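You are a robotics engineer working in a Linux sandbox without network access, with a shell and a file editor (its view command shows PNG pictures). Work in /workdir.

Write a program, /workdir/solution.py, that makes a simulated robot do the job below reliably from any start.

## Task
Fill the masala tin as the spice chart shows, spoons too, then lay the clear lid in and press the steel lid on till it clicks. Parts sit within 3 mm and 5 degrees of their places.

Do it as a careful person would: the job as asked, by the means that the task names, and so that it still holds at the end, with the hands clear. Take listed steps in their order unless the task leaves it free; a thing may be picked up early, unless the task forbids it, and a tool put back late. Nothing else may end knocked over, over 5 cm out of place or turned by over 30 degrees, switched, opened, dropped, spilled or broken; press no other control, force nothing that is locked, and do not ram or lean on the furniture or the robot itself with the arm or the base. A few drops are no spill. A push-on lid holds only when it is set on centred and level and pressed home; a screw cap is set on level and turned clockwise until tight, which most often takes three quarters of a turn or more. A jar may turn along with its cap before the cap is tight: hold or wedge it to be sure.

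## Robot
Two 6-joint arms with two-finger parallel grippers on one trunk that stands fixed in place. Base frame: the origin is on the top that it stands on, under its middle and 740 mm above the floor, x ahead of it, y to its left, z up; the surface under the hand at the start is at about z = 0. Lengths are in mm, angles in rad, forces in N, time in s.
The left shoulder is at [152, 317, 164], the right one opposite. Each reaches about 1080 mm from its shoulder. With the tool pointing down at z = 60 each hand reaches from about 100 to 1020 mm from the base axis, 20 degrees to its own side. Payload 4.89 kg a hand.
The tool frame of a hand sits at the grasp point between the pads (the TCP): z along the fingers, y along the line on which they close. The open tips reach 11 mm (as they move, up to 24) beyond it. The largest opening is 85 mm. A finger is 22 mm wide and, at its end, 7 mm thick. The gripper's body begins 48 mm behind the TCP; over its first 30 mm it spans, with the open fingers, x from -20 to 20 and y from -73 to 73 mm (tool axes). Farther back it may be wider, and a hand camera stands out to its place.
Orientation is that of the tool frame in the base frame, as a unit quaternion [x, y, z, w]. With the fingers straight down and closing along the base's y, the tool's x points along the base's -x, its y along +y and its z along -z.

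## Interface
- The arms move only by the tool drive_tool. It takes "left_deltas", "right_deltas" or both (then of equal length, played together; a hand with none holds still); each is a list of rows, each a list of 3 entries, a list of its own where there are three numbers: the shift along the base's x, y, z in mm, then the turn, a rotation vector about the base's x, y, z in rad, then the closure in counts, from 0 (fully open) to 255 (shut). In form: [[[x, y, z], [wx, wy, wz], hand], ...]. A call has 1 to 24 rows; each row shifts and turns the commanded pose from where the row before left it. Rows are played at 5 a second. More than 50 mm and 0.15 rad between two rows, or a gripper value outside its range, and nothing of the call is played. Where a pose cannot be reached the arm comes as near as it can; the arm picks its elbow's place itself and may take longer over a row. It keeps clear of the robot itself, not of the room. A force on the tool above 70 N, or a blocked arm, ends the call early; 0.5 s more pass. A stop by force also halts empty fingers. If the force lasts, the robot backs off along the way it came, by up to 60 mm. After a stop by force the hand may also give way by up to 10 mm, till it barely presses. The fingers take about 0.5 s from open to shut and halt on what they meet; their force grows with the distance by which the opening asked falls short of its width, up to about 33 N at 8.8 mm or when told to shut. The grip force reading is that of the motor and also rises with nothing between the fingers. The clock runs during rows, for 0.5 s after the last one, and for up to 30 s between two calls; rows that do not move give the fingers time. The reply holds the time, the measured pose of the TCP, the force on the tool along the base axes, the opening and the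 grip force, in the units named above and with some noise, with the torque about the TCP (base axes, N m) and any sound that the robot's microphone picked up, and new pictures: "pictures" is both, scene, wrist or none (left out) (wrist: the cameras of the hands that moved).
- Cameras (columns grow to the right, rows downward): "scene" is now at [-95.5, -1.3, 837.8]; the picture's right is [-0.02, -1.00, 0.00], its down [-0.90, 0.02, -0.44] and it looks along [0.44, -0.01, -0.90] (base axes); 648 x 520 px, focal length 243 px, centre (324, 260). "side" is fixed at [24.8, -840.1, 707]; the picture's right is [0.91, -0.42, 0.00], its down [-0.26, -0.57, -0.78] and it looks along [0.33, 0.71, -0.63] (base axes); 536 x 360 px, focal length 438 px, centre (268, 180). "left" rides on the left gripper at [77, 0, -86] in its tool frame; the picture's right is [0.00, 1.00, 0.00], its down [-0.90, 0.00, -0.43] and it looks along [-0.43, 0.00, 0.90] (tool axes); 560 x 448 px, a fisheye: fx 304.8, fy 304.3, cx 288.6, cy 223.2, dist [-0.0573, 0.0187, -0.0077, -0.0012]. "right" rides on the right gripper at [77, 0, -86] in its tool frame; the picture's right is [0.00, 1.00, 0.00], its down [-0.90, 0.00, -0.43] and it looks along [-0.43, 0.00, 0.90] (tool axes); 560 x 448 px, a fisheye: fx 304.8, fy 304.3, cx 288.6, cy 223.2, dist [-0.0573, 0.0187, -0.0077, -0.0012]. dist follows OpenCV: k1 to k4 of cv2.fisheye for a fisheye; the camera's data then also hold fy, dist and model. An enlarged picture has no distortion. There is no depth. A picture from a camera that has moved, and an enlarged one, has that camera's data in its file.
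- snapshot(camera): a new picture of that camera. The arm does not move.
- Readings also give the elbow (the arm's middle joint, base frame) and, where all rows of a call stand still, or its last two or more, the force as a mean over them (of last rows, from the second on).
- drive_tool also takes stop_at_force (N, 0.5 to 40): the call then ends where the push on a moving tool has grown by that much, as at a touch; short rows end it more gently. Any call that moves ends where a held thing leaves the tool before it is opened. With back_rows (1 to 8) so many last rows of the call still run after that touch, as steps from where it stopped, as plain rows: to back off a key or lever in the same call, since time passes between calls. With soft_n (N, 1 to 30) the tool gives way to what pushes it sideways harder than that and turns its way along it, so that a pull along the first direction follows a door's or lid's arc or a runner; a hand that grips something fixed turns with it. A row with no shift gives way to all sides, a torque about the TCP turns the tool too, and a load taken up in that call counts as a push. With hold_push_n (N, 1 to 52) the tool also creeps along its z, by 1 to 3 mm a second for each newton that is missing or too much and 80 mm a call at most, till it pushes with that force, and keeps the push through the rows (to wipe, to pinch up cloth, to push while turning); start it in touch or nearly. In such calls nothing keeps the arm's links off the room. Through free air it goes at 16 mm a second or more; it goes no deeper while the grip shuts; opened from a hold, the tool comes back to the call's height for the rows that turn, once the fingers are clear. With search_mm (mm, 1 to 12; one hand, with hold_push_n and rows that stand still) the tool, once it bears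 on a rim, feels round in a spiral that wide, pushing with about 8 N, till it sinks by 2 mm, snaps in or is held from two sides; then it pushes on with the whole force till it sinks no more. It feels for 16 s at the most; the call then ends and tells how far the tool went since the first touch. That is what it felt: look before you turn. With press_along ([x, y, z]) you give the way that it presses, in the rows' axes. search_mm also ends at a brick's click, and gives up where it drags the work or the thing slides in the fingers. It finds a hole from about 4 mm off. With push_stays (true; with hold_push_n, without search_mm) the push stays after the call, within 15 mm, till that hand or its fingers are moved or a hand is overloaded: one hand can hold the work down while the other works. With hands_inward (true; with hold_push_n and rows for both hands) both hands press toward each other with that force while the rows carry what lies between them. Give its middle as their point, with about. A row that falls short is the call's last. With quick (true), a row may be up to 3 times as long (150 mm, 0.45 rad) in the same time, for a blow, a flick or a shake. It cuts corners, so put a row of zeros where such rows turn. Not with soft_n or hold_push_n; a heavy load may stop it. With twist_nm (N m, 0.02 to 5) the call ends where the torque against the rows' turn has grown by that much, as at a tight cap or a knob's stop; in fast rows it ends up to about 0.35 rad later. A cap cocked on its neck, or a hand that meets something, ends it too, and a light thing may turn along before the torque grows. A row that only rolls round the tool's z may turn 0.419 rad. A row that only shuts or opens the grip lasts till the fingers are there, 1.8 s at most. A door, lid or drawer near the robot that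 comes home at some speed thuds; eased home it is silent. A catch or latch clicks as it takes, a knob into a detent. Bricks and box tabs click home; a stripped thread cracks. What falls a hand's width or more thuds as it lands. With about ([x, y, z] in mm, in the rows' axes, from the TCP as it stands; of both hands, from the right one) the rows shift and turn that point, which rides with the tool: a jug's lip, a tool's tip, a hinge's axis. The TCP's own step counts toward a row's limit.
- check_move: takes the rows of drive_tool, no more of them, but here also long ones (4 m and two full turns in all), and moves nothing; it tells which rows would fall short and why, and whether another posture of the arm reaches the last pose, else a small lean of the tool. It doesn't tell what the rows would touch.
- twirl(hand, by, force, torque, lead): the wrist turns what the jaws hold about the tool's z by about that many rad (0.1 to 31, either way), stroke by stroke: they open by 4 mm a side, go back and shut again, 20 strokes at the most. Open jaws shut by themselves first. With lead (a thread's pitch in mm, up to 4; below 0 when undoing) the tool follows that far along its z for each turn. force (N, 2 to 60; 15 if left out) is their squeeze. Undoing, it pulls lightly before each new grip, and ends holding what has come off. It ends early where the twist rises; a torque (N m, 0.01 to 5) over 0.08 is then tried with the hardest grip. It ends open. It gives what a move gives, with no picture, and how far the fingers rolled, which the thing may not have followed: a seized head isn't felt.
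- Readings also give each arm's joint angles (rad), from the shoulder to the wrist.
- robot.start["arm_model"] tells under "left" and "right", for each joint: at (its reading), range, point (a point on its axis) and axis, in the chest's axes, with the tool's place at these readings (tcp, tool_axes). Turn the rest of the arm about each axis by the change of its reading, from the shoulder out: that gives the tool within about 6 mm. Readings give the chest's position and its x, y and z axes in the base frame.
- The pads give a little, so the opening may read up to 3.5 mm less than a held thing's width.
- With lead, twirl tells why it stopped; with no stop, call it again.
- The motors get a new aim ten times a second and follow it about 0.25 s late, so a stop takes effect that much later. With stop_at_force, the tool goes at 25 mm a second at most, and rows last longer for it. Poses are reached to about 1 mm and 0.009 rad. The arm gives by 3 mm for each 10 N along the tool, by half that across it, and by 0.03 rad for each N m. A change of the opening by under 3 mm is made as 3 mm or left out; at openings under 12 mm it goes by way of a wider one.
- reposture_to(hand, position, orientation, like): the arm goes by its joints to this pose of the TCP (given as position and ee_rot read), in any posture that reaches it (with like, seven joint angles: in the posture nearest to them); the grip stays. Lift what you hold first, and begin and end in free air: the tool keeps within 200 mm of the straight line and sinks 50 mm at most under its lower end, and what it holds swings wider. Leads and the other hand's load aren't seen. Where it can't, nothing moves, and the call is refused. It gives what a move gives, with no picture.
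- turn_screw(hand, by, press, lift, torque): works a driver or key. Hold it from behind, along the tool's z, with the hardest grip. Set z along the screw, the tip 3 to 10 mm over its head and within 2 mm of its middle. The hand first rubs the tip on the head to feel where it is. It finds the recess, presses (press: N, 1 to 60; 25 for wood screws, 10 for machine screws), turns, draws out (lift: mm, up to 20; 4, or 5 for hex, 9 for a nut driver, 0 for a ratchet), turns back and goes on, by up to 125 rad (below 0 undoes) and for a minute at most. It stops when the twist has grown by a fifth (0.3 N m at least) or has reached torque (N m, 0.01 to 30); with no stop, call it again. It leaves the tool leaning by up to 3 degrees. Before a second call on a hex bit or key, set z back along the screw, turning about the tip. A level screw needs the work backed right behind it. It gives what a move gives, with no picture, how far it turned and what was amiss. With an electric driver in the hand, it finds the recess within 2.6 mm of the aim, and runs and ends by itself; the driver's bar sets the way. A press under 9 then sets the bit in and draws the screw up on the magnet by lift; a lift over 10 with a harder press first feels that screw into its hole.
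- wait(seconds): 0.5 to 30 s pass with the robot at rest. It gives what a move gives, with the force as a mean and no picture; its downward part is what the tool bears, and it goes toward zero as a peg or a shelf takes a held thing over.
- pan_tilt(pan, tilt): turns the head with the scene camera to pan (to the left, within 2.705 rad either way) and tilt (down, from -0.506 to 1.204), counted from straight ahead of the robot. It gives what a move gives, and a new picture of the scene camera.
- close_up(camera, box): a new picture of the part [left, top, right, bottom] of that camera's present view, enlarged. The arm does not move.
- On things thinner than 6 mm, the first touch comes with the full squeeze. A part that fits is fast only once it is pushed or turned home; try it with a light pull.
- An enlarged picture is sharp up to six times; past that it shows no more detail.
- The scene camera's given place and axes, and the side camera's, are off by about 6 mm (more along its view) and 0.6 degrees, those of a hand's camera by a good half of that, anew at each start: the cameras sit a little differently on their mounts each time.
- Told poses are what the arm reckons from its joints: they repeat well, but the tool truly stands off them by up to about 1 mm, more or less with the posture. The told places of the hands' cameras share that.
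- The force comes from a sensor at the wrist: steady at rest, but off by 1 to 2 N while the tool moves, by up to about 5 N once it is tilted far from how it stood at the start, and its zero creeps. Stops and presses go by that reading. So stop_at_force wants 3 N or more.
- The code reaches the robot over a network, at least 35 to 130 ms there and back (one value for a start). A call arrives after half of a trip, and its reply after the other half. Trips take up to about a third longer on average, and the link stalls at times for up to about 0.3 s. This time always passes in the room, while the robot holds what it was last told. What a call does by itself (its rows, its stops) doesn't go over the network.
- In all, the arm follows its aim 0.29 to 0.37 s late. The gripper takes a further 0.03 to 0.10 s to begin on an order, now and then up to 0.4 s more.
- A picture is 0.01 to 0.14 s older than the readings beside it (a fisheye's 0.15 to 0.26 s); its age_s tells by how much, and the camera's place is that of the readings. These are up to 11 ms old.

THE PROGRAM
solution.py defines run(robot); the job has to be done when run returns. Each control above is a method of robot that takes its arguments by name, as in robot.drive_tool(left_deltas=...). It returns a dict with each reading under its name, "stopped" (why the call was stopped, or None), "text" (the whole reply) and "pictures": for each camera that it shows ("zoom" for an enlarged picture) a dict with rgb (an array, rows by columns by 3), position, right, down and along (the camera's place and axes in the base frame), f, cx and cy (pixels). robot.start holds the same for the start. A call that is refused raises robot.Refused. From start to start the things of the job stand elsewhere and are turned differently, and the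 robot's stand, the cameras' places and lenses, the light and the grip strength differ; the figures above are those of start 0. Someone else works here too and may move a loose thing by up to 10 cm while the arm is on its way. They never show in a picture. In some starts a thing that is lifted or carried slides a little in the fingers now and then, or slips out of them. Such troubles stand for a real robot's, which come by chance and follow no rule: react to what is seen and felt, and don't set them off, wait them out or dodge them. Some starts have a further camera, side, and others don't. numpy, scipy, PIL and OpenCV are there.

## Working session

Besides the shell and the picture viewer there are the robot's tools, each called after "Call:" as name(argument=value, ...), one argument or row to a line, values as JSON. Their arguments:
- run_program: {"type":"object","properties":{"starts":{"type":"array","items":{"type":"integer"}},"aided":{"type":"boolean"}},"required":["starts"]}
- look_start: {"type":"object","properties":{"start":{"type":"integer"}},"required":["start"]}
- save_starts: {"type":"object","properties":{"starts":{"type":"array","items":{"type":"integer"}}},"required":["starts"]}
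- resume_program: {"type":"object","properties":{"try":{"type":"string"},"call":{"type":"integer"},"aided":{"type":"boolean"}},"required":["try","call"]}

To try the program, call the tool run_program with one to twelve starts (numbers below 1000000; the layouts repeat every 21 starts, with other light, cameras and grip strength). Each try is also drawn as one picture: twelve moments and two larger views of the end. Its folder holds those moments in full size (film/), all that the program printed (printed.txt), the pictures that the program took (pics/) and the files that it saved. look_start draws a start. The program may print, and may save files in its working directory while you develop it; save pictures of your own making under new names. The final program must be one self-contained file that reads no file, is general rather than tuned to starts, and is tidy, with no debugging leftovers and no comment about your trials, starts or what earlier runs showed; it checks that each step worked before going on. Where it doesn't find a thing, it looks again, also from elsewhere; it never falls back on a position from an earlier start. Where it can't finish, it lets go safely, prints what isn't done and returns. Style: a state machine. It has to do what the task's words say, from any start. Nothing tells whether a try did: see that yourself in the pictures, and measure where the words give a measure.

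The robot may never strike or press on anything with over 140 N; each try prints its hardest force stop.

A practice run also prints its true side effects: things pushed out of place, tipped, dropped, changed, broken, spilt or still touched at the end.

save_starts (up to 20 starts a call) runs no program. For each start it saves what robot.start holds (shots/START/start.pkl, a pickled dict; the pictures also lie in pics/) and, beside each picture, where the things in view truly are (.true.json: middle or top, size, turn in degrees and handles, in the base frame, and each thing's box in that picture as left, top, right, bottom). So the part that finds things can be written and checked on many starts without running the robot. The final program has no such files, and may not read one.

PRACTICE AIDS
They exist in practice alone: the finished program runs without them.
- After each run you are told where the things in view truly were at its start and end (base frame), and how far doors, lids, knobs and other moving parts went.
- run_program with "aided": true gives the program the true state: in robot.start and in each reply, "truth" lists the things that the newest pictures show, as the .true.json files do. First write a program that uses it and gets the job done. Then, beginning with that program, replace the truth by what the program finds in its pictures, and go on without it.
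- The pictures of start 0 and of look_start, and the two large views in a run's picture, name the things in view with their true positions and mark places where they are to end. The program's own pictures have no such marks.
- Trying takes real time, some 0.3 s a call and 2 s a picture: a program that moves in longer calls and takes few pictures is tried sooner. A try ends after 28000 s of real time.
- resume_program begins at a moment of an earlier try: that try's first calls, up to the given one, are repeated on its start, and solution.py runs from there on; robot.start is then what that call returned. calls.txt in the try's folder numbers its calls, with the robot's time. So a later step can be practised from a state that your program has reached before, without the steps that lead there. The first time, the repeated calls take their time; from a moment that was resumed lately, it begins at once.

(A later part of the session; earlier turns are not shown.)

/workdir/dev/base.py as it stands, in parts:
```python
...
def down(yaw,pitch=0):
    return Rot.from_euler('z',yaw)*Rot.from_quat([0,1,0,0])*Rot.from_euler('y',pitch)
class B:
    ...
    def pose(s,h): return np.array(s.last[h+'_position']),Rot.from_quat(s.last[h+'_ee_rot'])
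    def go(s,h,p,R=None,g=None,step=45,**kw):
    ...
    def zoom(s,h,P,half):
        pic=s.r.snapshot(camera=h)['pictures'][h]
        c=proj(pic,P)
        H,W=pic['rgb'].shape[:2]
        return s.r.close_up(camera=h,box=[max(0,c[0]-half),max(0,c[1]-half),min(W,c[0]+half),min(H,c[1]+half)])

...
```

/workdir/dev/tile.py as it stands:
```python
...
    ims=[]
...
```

View /workdir/v/t.png

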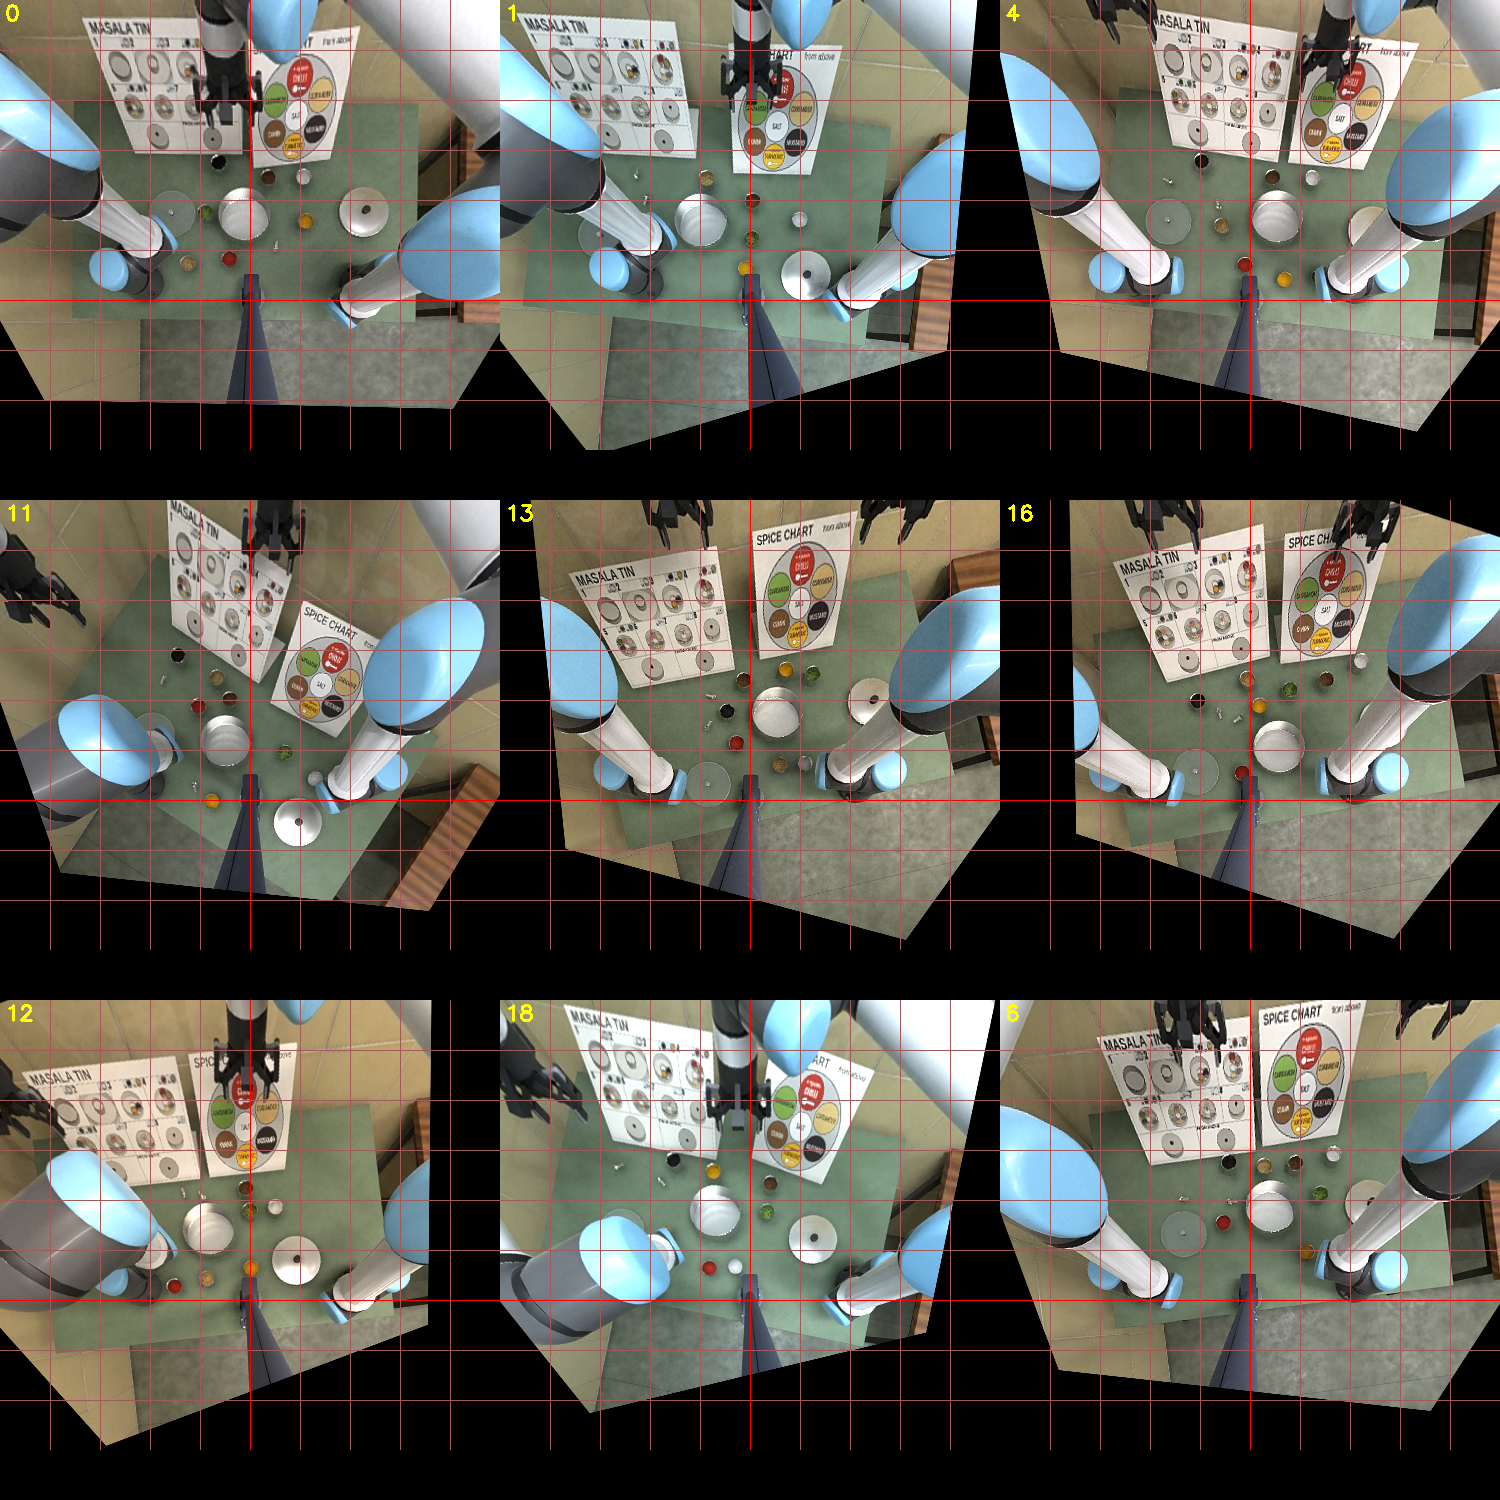

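```bash
cd /workdir; mkdir -p src; cat > dev/kin0.py <<'E'
import numpy as np
from scipy.spatial.transform import Rotation
UP=np.array([0,0,1.])
def tool_axes(poses):
    yaw,pitch=poses[...,3],poses[...,4]
    cy,sy,cp,sp=np.cos(yaw),np.sin(yaw),np.cos(pitch),np.sin(pitch)
    x=np.stack([-cp*cy,-cp*sy,sp],-1);y=np.stack([-sy,cy,0*cy],-1);z=np.stack([-sp*cy,-sp*sy,-cp],-1)
    return np.stack([x,y,z],-1)
def joints(side,poses):
    R=tool_axes(poses);p=poses[:,:3];z=R[:,:,2]
    base=np.array([60,420.*side,164])
    W=p-242*z
    d=W-base;r=np.hypot(d[:,0],d[:,1])
    phi=np.arctan2(d[:,1],d[:,0])+side*np.arcsin(np.minimum(1,134/r))
    u=np.stack([np.cos(phi),np.sin(phi),0*phi],-1);left=np.stack([-np.sin(phi),np.cos(phi),0*phi],-1);n=-side*left
    a=np.cross(z,left);a/=np.linalg.norm(a,axis=1)[:,None]
    w1=W-100*a
    s,h=((w1-base)*u).sum(1),w1[:,2]-base[2];L=np.hypot(s,h)
    ang=np.arctan2(h,s)+np.arccos(np.clip((425**2+L**2-392**2)/(2*425*L),-1,1))
    E=base+425*(np.cos(ang)[:,None]*u+np.sin(ang)[:,None]*UP)
    twist=np.arctan2((R[:,:,0]*left).sum(1),(R[:,:,1]*left).sum(1))
    return dict(base=base,n=n,E=E,w1=w1,W=W,a=a,R=R,p=p,r=r,L=L,twist=twist,phi=phi,ang=ang)
E
python3 - <<'E'
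import sys;sys.path.insert(0,'dev')
from kin0 import *
for side,P in((1,[471.9,608.1,286.8,0,0]),(-1,[385.1,50.9,324.9,0,0])):
    j=joints(side,np.array([P]));print({k:np.round(j[k],3) for k in('E','w1','W','twist','phi','n')},j['E']+7*j['n'])
E
cat dev/base.py dev/kin0.py > solution.py; cat >> solution.py <<'E'
def run(robot):
    b=B(robot);rng=np.random.default_rng(0);D=[]
    for h,o,sg in(('right','left',1),('left','right',-1)):
        side=-sg
        b.go(o,b.pose(o)[0]*[1,1,0]+[0,0,420]);b.go(o,[330,sg*560,450],down(0))
        b.go(h,[400,-sg*150,420],down(0));b.go(h,[400,-sg*150,250],down(0))
        if h=='left':
            b.go(h,[300,100,150],down(0,0.9));robot.snapshot(camera='left');b.zoom('side',[0,0,100],70)
            b.go(h,[400,-sg*150,250],down(0))
        p,R=b.pose(h);q0=np.r_[p,0,0]
        for i in range(700):
            if i%5==0:
                xy=rng.uniform([-60,-160],[170,160]);pit=rng.choice([0,0,rng.uniform(-.6,.6)]);yaw=rng.uniform(-np.pi,np.pi)
            else:
                a=-side*rng.uniform(-.9,1.9);r=rng.uniform(125,280);xy=np.array([60,420*side])+r*np.array([np.cos(a),np.sin(a)])
                pit=rng.uniform(0,1.0)*(rng.random()<.8);yaw=a+rng.uniform(-1,1)*(1 if pit else 3)
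                if rng.random()<.25:pit=-pit*.7;yaw+=np.pi
            q=np.r_[xy,rng.uniform(15,45) if rng.random()<.6 else rng.uniform(45,220),yaw,pit]
            phi=joints(side,q[None])['phi'][0];q[3]=phi+(q[3]-phi+np.pi)%(2*np.pi)-np.pi
            out=q[:2]-[60,420*side];out/=np.linalg.norm(out)
            v=q.copy();v[:2]+=out*120*(i%5>0)+np.array([150,0])*(i%5==0);v[2]=max(q[2],150)
            path=np.vstack([np.linspace(q0,v,13),np.linspace(v,q,7)[1:]])
            Rs=Rotation.from_matrix(tool_axes(path))
            g=int(rng.choice([30,30,150,255]))
            rows=[[(path[k+1,:3]-path[k,:3]).tolist(),(Rs[k+1]*Rs[k].inv()).as_rotvec().tolist(),g] for k in range(len(path)-1)]
            r=robot.check_move(**{h+'_deltas':rows})
            D.append((side,path,g,r['text']))
    pickle.dump(D,open('chk.pkl','wb'))
E
```

```text
{'E': array([[ 18.703, 383.132, 585.379]]), 'w1': array([[397.303, 541.502, 528.8  ]]), 'W': array([[471.9, 608.1, 528.8]]), 'twist': array([0.729]), 'phi': array([0.729]), 'n': array([[ 0.666, -0.746, -0.   ]])} [[ 23.36528677 377.90987929 585.37906868]]
{'E': array([[ 108.194, -376.854,  584.049]]), 'w1': array([[310.595, -15.801, 566.9  ]]), 'W': array([[385.1,  50.9, 566.9]]), 'twist': array([0.73]), 'phi': array([0.73]), 'n': array([[-0.667,  0.745,  0.   ]])} [[ 103.52474542 -371.63904813  584.04858632]]
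```

Call:
run_program(
  starts=[0],
  aided=true,
)

```text
start 0: the program ran to its end; ended at 148 s after 1413 calls; force stops 0; side effects: none; picture: runs/013_start0/film.png
truly, at the start (base frame, mm): masala tin middle [300.0, 27.0, 33.0], turned -90.0 degrees; salt cup middle [454.0, -195.0, 20.0], turned -123.0 degrees; turmeric cup middle [288.0, -204.0, 20.0], turned -134.0 degrees; mustard cup middle [506.0, 125.0, 20.0], turned -104.0 degrees; coriander cup middle [128.0, 239.0, 20.0], turned -9.0 degrees; chilli cup middle [145.0, 83.0, 20.0], turned -47.0 degrees; cardamom cup middle [319.0, 175.0, 20.0], turned 91.0 degrees; cumin cup middle [451.0, -62.0, 20.0], turned -159.0 degrees; spice spoon middle [203.0, -96.0, 5.0], turned -8.0 degrees; spice spoon middle [301.0, 473.0, 5.0], turned -162.0 degrees; clear inner lid middle [331.0, 313.0, 9.0], turned -179.0 degrees; masala tin lid middle [338.0, -436.0, 18.0], turned 4.0 degrees; spice chart middle [625.0, -144.0, 133.0], turned -83.0 degrees; masala tin leaflet middle [662.0, 247.0, 133.0], turned -90.0 degrees
truly, at the end (base frame, mm): masala tin middle [300.0, 27.0, 33.0], turned -90.0 degrees; salt cup middle [454.0, -195.0, 20.0], turned -123.0 degrees; turmeric cup middle [288.0, -204.0, 20.0], turned -134.0 degrees; mustard cup middle [506.0, 125.0, 20.0], turned -104.0 degrees; coriander cup middle [128.0, 239.0, 20.0], turned -9.0 degrees; chilli cup middle [145.0, 83.0, 20.0], turned -47.0 degrees; cardamom cup middle [319.0, 175.0, 20.0], turned 91.0 degrees; cumin cup middle [451.0, -62.0, 20.0], turned -159.0 degrees; spice spoon middle [203.0, -96.0, 5.0], turned -8.0 degrees; spice spoon middle [301.0, 473.0, 5.0], turned -162.0 degrees; clear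 inner lid middle [331.0, 313.0, 9.0], turned -179.0 degrees; masala tin lid middle [338.0, -436.0, 18.0], turned 4.0 degrees; masala tin leaflet middle [662.0, 247.0, 133.0], turned -90.0 degrees; spice chart middle [625.0, -144.0, 133.0], turned -83.0 degrees
```

```bash
cd /workdir; python3 dev/tile.py v/t.png 2 560 $(ls runs/013_start0/pics/*_left.png | tail -1) runs/013_start0/pics/*zoom.png; python3 - <<'E'
import pickle,re,collections
D=pickle.load(open('runs/013_start0/chk.pkl','rb'))
C=collections.Counter()
for side,path,g,t in D:
    m=re.search(r'\(row (\d+): (.*?);',t)
    C[(side,m[2] if m else t[:60])]+=1
for k,v in C.items():print(k,v)
E
```

```text
(-1, 'every row is in reach') 421
(-1, "the arm would meet the robot's body") 229
(-1, 'joint 6 at its end (1 is at the shoulder)') 37
(-1, 'the arm would meet the other arm') 13
(1, 'the arm would meet the other arm') 9
(1, 'every row is in reach') 409
(1, "the arm would meet the robot's body") 250
(1, 'joint 6 at its end (1 is at the shoulder)') 32
```

View /workdir/v/t.png

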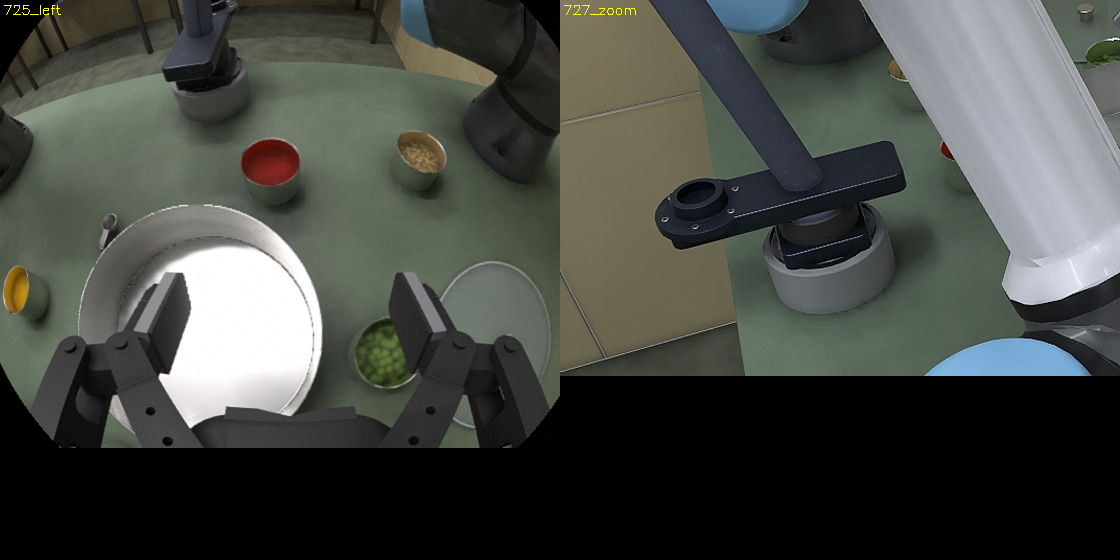

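```bash
cd /workdir; cat > dev/fitself.py <<'E'
import sys;sys.path.insert(0,'dev')
from kin0 import *
import pickle,re
D=pickle.load(open('runs/013_start0/chk.pkl','rb'))
def segd(P,a,b):
    ab=b-a;t=np.clip(((P-a[:,None])*ab[:,None]).sum(-1)/(ab*ab).sum(-1)[:,None],0,1)
    return np.linalg.norm(P-a[:,None]-t[...,None]*ab[:,None],axis=-1)
def model(side,Q,g):
    J=joints(side,Q);n,E,w1,W,a,R,p=[J[k] for k in('n','E','w1','W','a','R','p')];B=np.tile(J['base'],(len(Q),1));z=R[:,:,2]
    w=85*(1-g/255)/2
    def tool(pts):return p[:,None]+np.einsum('nij,kj->nki',R,np.array(pts,float))
    def line(a,b,k=5):return a[:,None]+np.linspace(0,1,k)[None,:,None]*(b-a)[:,None]
    mov={'tip':(tool([[0,s*(w+7),zz] for s in(-1,1) for zz in(8,-12)]),13),
     'link':(tool([[0,s*(w+19),-35] for s in(-1,1)]+[[0,s*(50+w*.2),-75] for s in(-1,1)]+[[0,s*(w*.6+35),-55] for s in(-1,1)]),18),
     'body':(tool([[0,0,zz] for zz in(-85,-110,-135,-160)]),40),
     'cam':(tool([[72,0,-95]]),28),
     'w3':(line(W-20*z,W+60*z),40),
     'w2':(line(w1-10*a,w1+110*a),40),
     'w1':(line(w1-n*(127+20),w1-n*7),40),
     }
    fix={'base':(B-[0,0,164],B+[0,0,20],60),'flange':(B-[0,0,200],B-[0,0,199],90),'housing':(B+38*n,B+158*n,60),'upper':(B+138*n,E+138*n,50),
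      'pole':(B*0+[-10,0,0],B*0+[-100,0,800],20),'foot':(B*0,B*0+[0,0,20],55),'bracket':(B*0+[-100,0,95],B*0+[60,0,95],25)}
    out={}
    for m,(P,r) in mov.items():
        for f,(a_,b_,r2) in fix.items():out[m,f]=segd(P,a_,b_).min(1)-r-r2
    return out,J
rows=[];lab=[];tw=[]
for side,path,g,t in D:
    m=re.search(r'\(row (\d+): (.*?);',t)
    k=int(m[1]) if m else 99
    out,J=model(side,path[1:],g)
    X=np.array(list(out.values())).T
    for i in range(min(k,18)):
        if i==k-1:
            if 'joint' in m[2]:tw.append((J['twist'][i-1],J['twist'][i]))
            if 'body' not in m[2]:continue
        rows.append(X[i]);lab.append(i==k-1)
X=np.array(rows);y=np.array(lab);keys=list(out)
print(X.shape,y.sum());print(np.round(tw[:12],2).tolist())
good=X[~y];bad=X[y]
lo=np.percentile(good,0.03,axis=0)
ex=(bad<lo)
for j,k in enumerate(keys):
    if lo[j]<40:print(k,'min ok %.1f  p %.1f'%(good[:,j].min(),lo[j]),'explains',ex[:,j].sum(),'only',(ex[:,j]&(ex.sum(1)==1)).sum())
un=~ex.any(1);print('unexplained',un.sum())
for b in bad[un][:25]:
    o=np.argsort(b-lo)[:2];print([(keys[j],round(b[j])) for j in o])
E
python3 dev/fitself.py
```

```text
(23734, 49) 479
[[2.99, -3.04], [2.92, -3.14], [-3.03, -3.1], [2.97, 3.13], [3.04, -3.0], [3.08, -3.06], [-2.84, 3.1], [3.01, -3.06], [3.04, -3.02], [2.98, -3.08], [3.1, -2.92], [-2.95, 3.05]]
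('tip', 'base') min ok 21.6  p 39.3 explains 13 only 0
('tip', 'flange') min ok 20.2  p 32.2 explains 15 only 0
('tip', 'housing') min ok 18.2  p 25.1 explains 28 only 0
('tip', 'upper') min ok 30.4  p 39.0 explains 28 only 1
('tip', 'pole') min ok -10.6  p 25.3 explains 39 only 0
('tip', 'foot') min ok -12.7  p 0.3 explains 25 only 0
('tip', 'bracket') min ok -30.3  p -18.6 explains 8 only 1
('link', 'housing') min ok 3.3  p 26.3 explains 84 only 0
('link', 'pole') min ok -0.4  p 11.9 explains 45 only 11
('link', 'foot') min ok 1.5  p 11.4 explains 15 only 0
('link', 'bracket') min ok -37.2  p -16.0 explains 18 only 0
('body', 'pole') min ok -0.3  p 12.1 explains 53 only 2
('body', 'foot') min ok 26.1  p 39.3 explains 15 only 0
('body', 'bracket') min ok -29.5  p -4.6 explains 12 only 0
('cam', 'base') min ok 25.2  p 36.5 explains 40 only 0
('cam', 'housing') min ok 2.7  p 13.1 explains 93 only 0
('cam', 'upper') min ok 21.4  p 30.3 explains 89 only 5
('cam', 'pole') min ok -14.3  p -1.8 explains 32 only 12
('cam', 'bracket') min ok -33.5  p -3.0 explains 4 only 0
('w3', 'pole') min ok -5.8  p 5.1 explains 51 only 1
('w3', 'bracket') min ok 9.5  p 30.9 explains 0 only 0
('w2', 'pole') min ok -13.7  p -3.9 explains 64 only 0
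('w1', 'base') min ok 35.4  p 37.5 explains 161 only 0
('w1', 'pole') min ok -0.9  p 9.5 explains 32 only 0
unexplained 22
[(('link', 'upper'), 44), (('link', 'housing'), 32)]
[(('link', 'upper'), 44), (('link', 'housing'), 33)]
[(('link', 'pole'), 15), (('tip', 'foot'), 20)]
[(('tip', 'upper'), 61), (('tip', 'housing'), 48)]
[(('tip', 'pole'), 26), (('tip', 'foot'), 5)]
[(('link', 'pole'), 18), (('link', 'bracket'), -4)]
[(('link', 'upper'), 52), (('link', 'housing'), 42)]
[(('link', 'upper'), 51), (('link', 'housing'), 41)]
[(('w1', 'foot'), 157), (('w1', 'bracket'), 110)]
[(('link', 'upper'), 46), (('link', 'housing'), 36)]
[(('link', 'pole'), 21), (('link', 'bracket'), -3)]
[(('tip', 'upper'), 64), (('tip', 'housing'), 54)]
[(('link', 'pole'), 13), (('tip', 'bracket'), -10)]
[(('link', 'upper'), 42), (('link', 'housing'), 31)]
[(('link', 'upper'), 51), (('link', 'housing'), 40)]
[(('link', 'upper'), 51), (('link', 'housing'), 40)]
[(('tip', 'housing'), 61), (('tip', 'upper'), 75)]
[(('w1', 'pole'), 20), (('link', 'foot'), 23)]
[(('tip', 'pole'), 26), (('link', 'pole'), 15)]
[(('link', 'upper'), 44), (('link', 'housing'), 31)]
[(('tip', 'upper'), 47), (('tip', 'housing'), 37)]
[(('link', 'pole'), 17), (('tip', 'bracket'), -11)]
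```

```bash
cd /workdir; ls; ls dev src runs; cat dev/base.py; cat dev/kin0.py; cat dev/room.py; cat dev/things.py; cat dev/tile.py
```

```text
dev
pics
runs
shots
solution.py
src
start0
v
dev:
base.py
fitself.py
kin0.py
lay.py
mont.py
room.py
things.py
tile.py

runs:
003_start5
004_start5
005_start5
006_start0
007_start3
008_start0
009_start0
010_start0
010_start105
010_start21
010_start42
010_start63
010_start84
011_start0
011_start105
011_start126
011_start147
011_start168
011_start189
011_start210
011_start231
011_start252
011_start273
012_start0
013_start0

src:
import numpy as np, pickle
from scipy.spatial.transform import Rotation as Rot
def proj(p,P):
    d=np.array(P,float)-p['position']
    x,y,z=d@p['right'],d@p['down'],d@p['along']
    if p.get('model')=='fisheye':
        r=np.hypot(x,y);t=np.arctan2(r,z);k=p['dist']
        td=t*(1+k[0]*t**2+k[1]*t**4+k[2]*t**6+k[3]*t**8)
        return np.array([p['cx']+p['f']*td*x/r,p['cy']+p['fy']*td*y/r])
    return np.array([p['cx']+p['f']*x/z,p['cy']+p['f']*y/z])
def down(yaw,pitch=0):
    return Rot.from_euler('z',yaw)*Rot.from_quat([0,1,0,0])*Rot.from_euler('y',pitch)
class B:
    def __init__(s,robot):
        s.r=robot;s.last=robot.start;s.g={'left':0,'right':0}
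    def pose(s,h): return np.array(s.last[h+'_position']),Rot.from_quat(s.last[h+'_ee_rot'])
    def go(s,h,p,R=None,g=None,step=45,**kw):
        p0,R0=s.pose(h)
        if R is None:R=R0
        if g is not None:s.g[h]=g
        d=np.array(p,float)-p0;w=(R*R0.inv()).as_rotvec()
        n=max(1,int(np.ceil(max(np.linalg.norm(d)/step,np.linalg.norm(w)/.14))))
        rows=[[(d/n).tolist(),(w/n).tolist(),s.g[h]]]*n
        while rows:
            s.last=s.r.drive_tool(**{h+'_deltas':rows[:24]},**kw);rows=rows[24:]
            if s.last['stopped']: (0 if 'as was asked' in s.last['stopped'] else print('STOP',s.last['stopped']));break
        return s.last
    def zoom(s,h,P,half):
        pic=s.r.snapshot(camera=h)['pictures'][h]
        c=proj(pic,P)
        H,W=pic['rgb'].shape[:2]
        return s.r.close_up(camera=h,box=[max(0,c[0]-half),max(0,c[1]-half),min(W,c[0]+half),min(H,c[1]+half)])

    def grip(s,h,g,n=1):
        s.g[h]=g
        s.last=s.r.drive_tool(**{h+'_deltas':[[[0,0,0],[0,0,0],g]]*n});return s.last
    def st(s,h,tag=''):
        L=s.last;print(tag,'t',L['time_s'],L[h+'_position'],'F',L[h+'_force'],'T',L[h+'_wrist_torque'],'w',L[h+'_grip_width'],L[h+'_gripper_force'],L['stopped'],{k:v for k,v in L.items() if 'sound' in k})
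import numpy as np
from scipy.spatial.transform import Rotation
UP=np.array([0,0,1.])
def tool_axes(poses):
    yaw,pitch=poses[...,3],poses[...,4]
    cy,sy,cp,sp=np.cos(yaw),np.sin(yaw),np.cos(pitch),np.sin(pitch)
    x=np.stack([-cp*cy,-cp*sy,sp],-1);y=np.stack([-sy,cy,0*cy],-1);z=np.stack([-sp*cy,-sp*sy,-cp],-1)
    return np.stack([x,y,z],-1)
def joints(side,poses):
    R=tool_axes(poses);p=poses[:,:3];z=R[:,:,2]
    base=np.array([60,420.*side,164])
    W=p-242*z
    d=W-base;r=np.hypot(d[:,0],d[:,1])
    phi=np.arctan2(d[:,1],d[:,0])+side*np.arcsin(np.minimum(1,134/r))
    u=np.stack([np.cos(phi),np.sin(phi),0*phi],-1);left=np.stack([-np.sin(phi),np.cos(phi),0*phi],-1);n=-side*left
    a=np.cross(z,left);a/=np.linalg.norm(a,axis=1)[:,None]
    w1=W-100*a
    s,h=((w1-base)*u).sum(1),w1[:,2]-base[2];L=np.hypot(s,h)
    ang=np.arctan2(h,s)+np.arccos(np.clip((425**2+L**2-392**2)/(2*425*L),-1,1))
    E=base+425*(np.cos(ang)[:,None]*u+np.sin(ang)[:,None]*UP)
    twist=np.arctan2((R[:,:,0]*left).sum(1),(R[:,:,1]*left).sum(1))
    return dict(base=base,n=n,E=E,w1=w1,W=W,a=a,R=R,p=p,r=r,L=L,twist=twist,phi=phi,ang=ang)
import sys;sys.path.insert(0,'dev')
from things import things
import numpy as np,cv2,pickle
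from tile import tile
def project(p,P):
    d=P-p['position']
    x,y,z=d@p['right'],d@p['down'],d@p['along']
    if p.get('model')=='fisheye':
        r=np.hypot(x,y)+1e-9;t=np.arctan2(r,z);k=p['dist']
        td=t*(1+k[0]*t**2+k[1]*t**4+k[2]*t**6+k[3]*t**8)
        bad=t>1.2
        return np.where(bad,-9,p['cx']+p['f']*td*x/r),p['cy']+p['fy']*td*y/r
    return np.where(z>1,p['cx']+p['f']*x/z,-9),p['cy']+p['f']*y/z
ims=[]
for s in (0,1,4,11,13,16,12,18,6):
    st=pickle.load(open(f'shots/{s}/start.pkl','rb'))
    xs=np.arange(1200,-600,-4.);ys=np.arange(1000,-1000,-4.)
    X,Y=np.meshgrid(xs,ys,indexing='ij');P=np.dstack([X,Y,0*X])
    u,v=project(st['pictures']['scene'],P)
    im=cv2.remap(st['pictures']['scene']['rgb'][...,::-1].copy(),u.astype('f'),v.astype('f'),1)
    im=np.clip(im*1.4,0,255).astype('u1')
    for x in range(-400,1200,200):cv2.line(im,(0,int((1200-x)/4)),(500,int((1200-x)/4)),(0,0,255) if x==0 else (90,90,160),1)
    for y in range(-800,1000,200):cv2.line(im,(int((1000-y)/4),0),(int((1000-y)/4),450),(0,0,255) if y==0 else (90,90,160),1)
    cv2.putText(im,str(s),(5,20),0,.7,(0,255,255),2);ims.append(im)
tile(ims,'v/t.png',3,500)
import json,glob
def things(s):
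    T={}
    for f in glob.glob(f'/workdir/shots/{s}/pics/*.true.json'):
        for t in json.load(open(f))['things']:
            T[(t['name'],tuple(t['centre']))]=t
    return list(T.values())
import sys,cv2,numpy as np
def tile(files,out,cols=3,size=460):
    ims=[]
    for f in files:
        im=cv2.imread(f) if isinstance(f,str) else f
        k=size/max(im.shape[:2]); im=cv2.resize(im,None,fx=k,fy=k,interpolation=cv2.INTER_AREA if k<1 else cv2.INTER_CUBIC)
        c=np.zeros((size,size,3),np.uint8);c[:im.shape[0],:im.shape[1]]=im
        if isinstance(f,str):cv2.putText(c,f.split('/')[-1][:-4],(3,14),0,.45,(0,255,255),1)
        ims.append(c)
    while len(ims)%cols: ims.append(ims[0]*0)
    cv2.imwrite(out,np.vstack([np.hstack(ims[i:i+cols]) for i in range(0,len(ims),cols)]))
if __name__=='__main__':
    tile(sys.argv[4:],sys.argv[1],int(sys.argv[2]),int(sys.argv[3]))
```

```bash
cd /workdir; cat dev/fitself.py; cat v/lay.txt | head -80
```

```text
import sys;sys.path.insert(0,'dev')
from kin0 import *
import pickle,re
D=pickle.load(open('runs/013_start0/chk.pkl','rb'))
def segd(P,a,b):
    ab=b-a;t=np.clip(((P-a[:,None])*ab[:,None]).sum(-1)/(ab*ab).sum(-1)[:,None],0,1)
    return np.linalg.norm(P-a[:,None]-t[...,None]*ab[:,None],axis=-1)
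def model(side,Q,g):
    J=joints(side,Q);n,E,w1,W,a,R,p=[J[k] for k in('n','E','w1','W','a','R','p')];B=np.tile(J['base'],(len(Q),1));z=R[:,:,2]
    w=85*(1-g/255)/2
    def tool(pts):return p[:,None]+np.einsum('nij,kj->nki',R,np.array(pts,float))
    def line(a,b,k=5):return a[:,None]+np.linspace(0,1,k)[None,:,None]*(b-a)[:,None]
    mov={'tip':(tool([[0,s*(w+7),zz] for s in(-1,1) for zz in(8,-12)]),13),
     'link':(tool([[0,s*(w+19),-35] for s in(-1,1)]+[[0,s*(50+w*.2),-75] for s in(-1,1)]+[[0,s*(w*.6+35),-55] for s in(-1,1)]),18),
     'body':(tool([[0,0,zz] for zz in(-85,-110,-135,-160)]),40),
     'cam':(tool([[72,0,-95]]),28),
     'w3':(line(W-20*z,W+60*z),40),
     'w2':(line(w1-10*a,w1+110*a),40),
     'w1':(line(w1-n*(127+20),w1-n*7),40),
     }
    fix={'base':(B-[0,0,164],B+[0,0,20],60),'flange':(B-[0,0,200],B-[0,0,199],90),'housing':(B+38*n,B+158*n,60),'upper':(B+138*n,E+138*n,50),
      'pole':(B*0+[-10,0,0],B*0+[-100,0,800],20),'foot':(B*0,B*0+[0,0,20],55),'bracket':(B*0+[-100,0,95],B*0+[60,0,95],25)}
    out={}
    for m,(P,r) in mov.items():
        for f,(a_,b_,r2) in fix.items():out[m,f]=segd(P,a_,b_).min(1)-r-r2
    return out,J
rows=[];lab=[];tw=[]
for side,path,g,t in D:
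    m=re.search(r'\(row (\d+): (.*?);',t)
    k=int(m[1]) if m else 99
    out,J=model(side,path[1:],g)
    X=np.array(list(out.values())).T
    for i in range(min(k,18)):
        if i==k-1:
            if 'joint' in m[2]:tw.append((J['twist'][i-1],J['twist'][i]))
            if 'body' not in m[2]:continue
        rows.append(X[i]);lab.append(i==k-1)
X=np.array(rows);y=np.array(lab);keys=list(out)
print(X.shape,y.sum());print(np.round(tw[:12],2).tolist())
good=X[~y];bad=X[y]
lo=np.percentile(good,0.03,axis=0)
ex=(bad<lo)
for j,k in enumerate(keys):
    if lo[j]<40:print(k,'min ok %.1f  p %.1f'%(good[:,j].min(),lo[j]),'explains',ex[:,j].sum(),'only',(ex[:,j]&(ex.sum(1)==1)).sum())
un=~ex.any(1);print('unexplained',un.sum())
for b in bad[un][:25]:
    o=np.argsort(b-lo)[:2];print([(keys[j],round(b[j])) for j in o])
--- 0 ['scene', 'right', 'left', 'side'] [471.9, 608.1, 286.8] [385.1, 50.9, 324.9] [-0.0, 0.0, 164.0] [-0.021, 1.117]
    cardamom cup [319.0, 175.0, 20.0] [58.0, 58.0, 40.0] 91.0 0 [0.0, 40.0] 
    chilli cup [145.0, 83.0, 20.0] [58.0, 58.0, 40.0] -47.0 0 [0.0, 40.0] 
    clear inner lid [331.0, 313.0, 9.0] [181.0, 181.0, 18.0] -179.0 0 [0.0, 18.0] 
    coriander cup [128.0, 239.0, 20.0] [58.0, 58.0, 40.0] -9.0 0 [0.0, 40.0] 
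    cumin cup [451.0, -62.0, 20.0] [58.0, 58.0, 40.0] -159.0 0 [0.0, 40.0] 
    masala tin [300.0, 27.0, 33.0] [190.0, 190.0, 66.0] -90.0 0 [0.0, 66.0] 
    masala tin leaflet [662.0, 247.0, 133.0] [420.0, 193.0, 265.0] -90.0 0 [0.0, 265.0] 
    masala tin lid [338.0, -436.0, 18.0] [198.0, 198.0, 36.0] 4.0 0 [0.0, 36.0] 
    mustard cup [506.0, 125.0, 20.0] [58.0, 58.0, 40.0] -104.0 0 [0.0, 40.0] 
    salt cup [454.0, -195.0, 20.0] [58.0, 58.0, 40.0] -123.0 0 [0.0, 40.0] 
    spice chart [625.0, -144.0, 133.0] [300.0, 193.0, 265.0] -83.0 0 [0.0, 265.0] 
    spice spoon [203.0, -96.0, 5.0] [42.0, 20.0, 10.0] -8.0 0 [0.0, 11.0] 
    spice spoon [301.0, 473.0, 5.0] [42.0, 20.0, 10.0] -162.0 0 [0.0, 11.0] 
    turmeric cup [288.0, -204.0, 20.0] [58.0, 58.0, 40.0] -134.0 0 [0.0, 40.0] 
--- 1 ['scene', 'right', 'left', 'side'] [463.4, 625.2, 310.3] [474.0, 8.9, 268.0] [-0.0, -0.1, 163.9] [0.288, 1.21]
    cardamom cup [222.0, 0.0, 20.0] [58.0, 58.0, 40.0] 123.0 0 [0.0, 40.0] 
    chilli cup [214.0, 345.0, 20.0] [58.0, 58.0, 40.0] -109.0 0 [0.0, 40.0] 
    clear inner lid [246.0, 589.0, 9.0] [181.0, 181.0, 18.0] 83.0 0 [0.0, 18.0] 
    coriander cup [445.0, 171.0, 20.0] [58.0, 58.0, 40.0] 36.0 0 [0.0, 40.0] 
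    cumin cup [362.0, -2.0, 20.0] [58.0, 58.0, 40.0] 158.0 0 [0.0, 40.0] 
    masala tin [276.0, 186.0, 33.0] [190.0, 190.0, 66.0] -96.0 0 [0.0, 66.0] 
    masala tin leaflet [653.0, 424.0, 133.0] [420.0, 193.0, 265.0] -93.0 0 [0.0, 265.0] 
    masala tin lid [90.0, -210.0, 18.0] [198.0, 198.0, 36.0] 163.0 0 [0.0, 36.0] 
    mustard cup [420.0, 549.0, 20.0] [58.0, 58.0, 40.0] 149.0 0 [0.0, 40.0] 
    salt cup [292.0, -178.0, 20.0] [58.0, 58.0, 40.0] 54.0 0 [0.0, 40.0] 
    spice chart [583.0, -80.0, 133.0] [300.0, 193.0, 265.0] -91.0 0 [0.0, 265.0] 
    spice spoon [382.0, 412.0, 5.0] [42.0, 20.0, 10.0] 160.0 0 [0.0, 11.0] 
    spice spoon [480.0, 447.0, 5.0] [42.0, 20.0, 10.0] -5.0 0 [0.0, 11.0] 
    turmeric cup [109.0, 22.0, 20.0] [58.0, 58.0, 40.0] -161.0 0 [0.0, 40.0] 
--- 2 ['scene', 'right', 'left', 'side'] [366.8, 528.4, 274.6] [386.1, 43.3, 321.0] [-0.0, 0.0, 164.1] [0.115, 1.136]
    cardamom cup [428.0, 36.0, 20.0] [58.0, 58.0, 40.0] -141.0 0 [0.0, 40.0] 
    chilli cup [553.0, 457.0, 20.0] [58.0, 58.0, 40.0] 115.0 0 [0.0, 40.0] 
    clear inner lid [329.0, 421.0, 9.0] [181.0, 181.0, 18.0] -109.0 0 [0.0, 18.0] 
    coriander cup [109.0, 280.0, 20.0] [58.0, 58.0, 40.0] -41.0 0 [0.0, 40.0] 
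    cumin cup [192.0, -31.0, 20.0] [58.0, 58.0, 40.0] -10.0 0 [0.0, 40.0] 
    masala tin [293.0, 140.0, 33.0] [190.0, 190.0, 66.0] -101.0 0 [0.0, 66.0] 
    masala tin leaflet [695.0, 326.0, 133.0] [420.0, 193.0, 265.0] -104.0 0 [0.0, 265.0] 
    masala tin lid [176.0, -214.0, 18.0] [198.0, 198.0, 36.0] 147.0 0 [0.0, 36.0] 
    mustard cup [465.0, 570.0, 20.0] [58.0, 58.0, 40.0] -35.0 0 [0.0, 40.0] 
    salt cup [298.0, -62.0, 20.0] [58.0, 58.0, 40.0] -100.0 0 [0.0, 40.0] 
    spice chart [570.0, -189.0, 133.0] [300.0, 193.0, 265.0] -99.0 0 [0.0, 265.0] 
    spice spoon [352.0, 588.0, 5.0] [42.0, 20.0, 10.0] 171.0 0 [0.0, 11.0] 
    spice spoon [477.0, 200.0, 5.0] [42.0, 20.0, 10.0] 28.0 0 [0.0, 11.0] 
    turmeric cup [429.0, -82.0, 20.0] [58.0, 58.0, 40.0] 62.0 0 [0.0, 40.0] 
--- 3 ['scene', 'right', 'left', 'side'] [492.8, 636.5, 254.8] [474.7, -17.1, 358.1] [-0.1, -0.2, 164.2] [0.297, 1.141]
    cardamom cup [251.0, -29.0, 20.0] [58.0, 58.0, 40.0] -134.0 0 [0.0, 40.0] 
    chilli cup [298.0, 338.0, 20.0] [58.0, 58.0, 40.0] -19.0 0 [0.0, 40.0] 
    clear inner lid [330.0, 583.0, 9.0] [181.0, 181.0, 18.0] 9.0 0 [0.0, 18.0] 
    coriander cup [180.0, 245.0, 20.0] [58.0, 58.0, 40.0] 160.0 0 [0.0, 40.0] 
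    cumin cup [114.0, 3.0, 20.0] [58.0, 58.0, 40.0] -112.0 0 [0.0, 40.0] 
    masala tin [331.0, 136.0, 33.0] [190.0, 190.0, 66.0] 171.0 0 [0.0, 66.0] 
    masala tin leaflet [683.0, 342.0, 133.0] [420.0, 193.0, 265.0] -103.0 0 [0.0, 265.0] 
    masala tin lid [141.0, -189.0, 18.0] [198.0, 198.0, 36.0] 172.0 0 [0.0, 36.0] 
    mustard cup [513.0, 319.0, 20.0] [58.0, 58.0, 40.0] 83.0 0 [0.0, 40.0] 
    salt cup [368.0, -52.0, 20.0] [58.0, 58.0, 40.0] -60.0 0 [0.0, 40.0] 
    spice chart [592.0, -114.0, 133.0] [300.0, 193.0, 265.0] -110.0 0 [0.0, 265.0] 
    spice spoon [440.0, 314.0, 5.0] [42.0, 20.0, 10.0] -160.0 0 [0.0, 11.0] 
    spice spoon [528.0, 449.0, 5.0] [42.0, 20.0, 10.0] 25.0 0 [0.0, 11.0] 
    turmeric cup [136.0, 87.0, 20.0] [58.0, 58.0, 40.0] 75.0 0 [0.0, 40.0] 
--- 4 ['scene', 'right', 'left', 'side'] [625.1, 283.1, 309.9] [570.0, -196.5, 249.9] [0.1, -0.2, 164.0] [-0.22, 1.157]
    cardamom cup [84.0, -262.0, 20.0] [58.0, 58.0, 40.0] -175.0 0 [0.0, 40.0] 
    chilli cup [131.0, 18.0, 20.0] [58.0, 58.0, 40.0] -52.0 0 [0.0, 40.0] 
    clear inner lid [313.0, 323.0, 9.0] [181.0, 181.0, 18.0] -93.0 0 [0.0, 18.0] 
    coriander cup [280.0, 106.0, 20.0] [58.0, 58.0, 40.0] 109.0 0 [0.0, 40.0] 
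    cumin cup [463.0, -86.0, 20.0] [58.0, 58.0, 40.0] 122.0 0 [0.0, 40.0] 
    masala tin [301.0, -101.0, 33.0] [190.0, 190.0, 66.0] -97.0 0 [0.0, 66.0] 
    masala tin leaflet [675.0, 82.0, 133.0] [420.0, 193.0, 265.0] -99.0 0 [0.0, 265.0] 
    masala tin lid [272.0, -481.0, 18.0] [198.0, 198.0, 36.0] -31.0 0 [0.0, 36.0] 
    mustard cup [524.0, 183.0, 20.0] [58.0, 58.0, 40.0] -78.0 0 [0.0, 40.0] 
    salt cup [460.0, -239.0, 20.0] [58.0, 58.0, 40.0] -72.0 0 [0.0, 40.0] 
    spice chart [628.0, -311.0, 133.0] [300.0, 193.0, 265.0] -95.0 0 [0.0, 265.0] 
    spice spoon [375.0, 125.0, 5.0] [42.0, 20.0, 10.0] 14.0 0 [0.0, 11.0] 
    spice spoon [470.0, 321.0, 5.0] [42.0, 20.0, 10.0] 68.0 0 [0.0, 11.0] 
    turmeric cup [75.0, -132.0, 20.0] [58.0, 58.0, 40.0] -169.0 0 [0.0, 40.0] 
--- 5 ['scene', 'right', 'left', 'side'] [524.9, 197.4, 318.9] [652.4, -364.8, 315.0] [-0.0, -0.0, 163.9] [-0.106, 1.131]
    cardamom cup [373.0, -224.0, 20.0] [58.0, 58.0, 40.0] -79.0 0 [0.0, 40.0] 
    chilli cup [481.0, 276.0, 20.0] [58.0, 58.0, 40.0] -88.0 0 [0.0, 40.0] 
    clear inner lid [290.0, 345.0, 9.0] [181.0, 181.0, 18.0] 65.0 0 [0.0, 18.0] 
    coriander cup [278.0, 169.0, 20.0] [58.0, 58.0, 40.0] 123.0 0 [0.0, 40.0] 
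```

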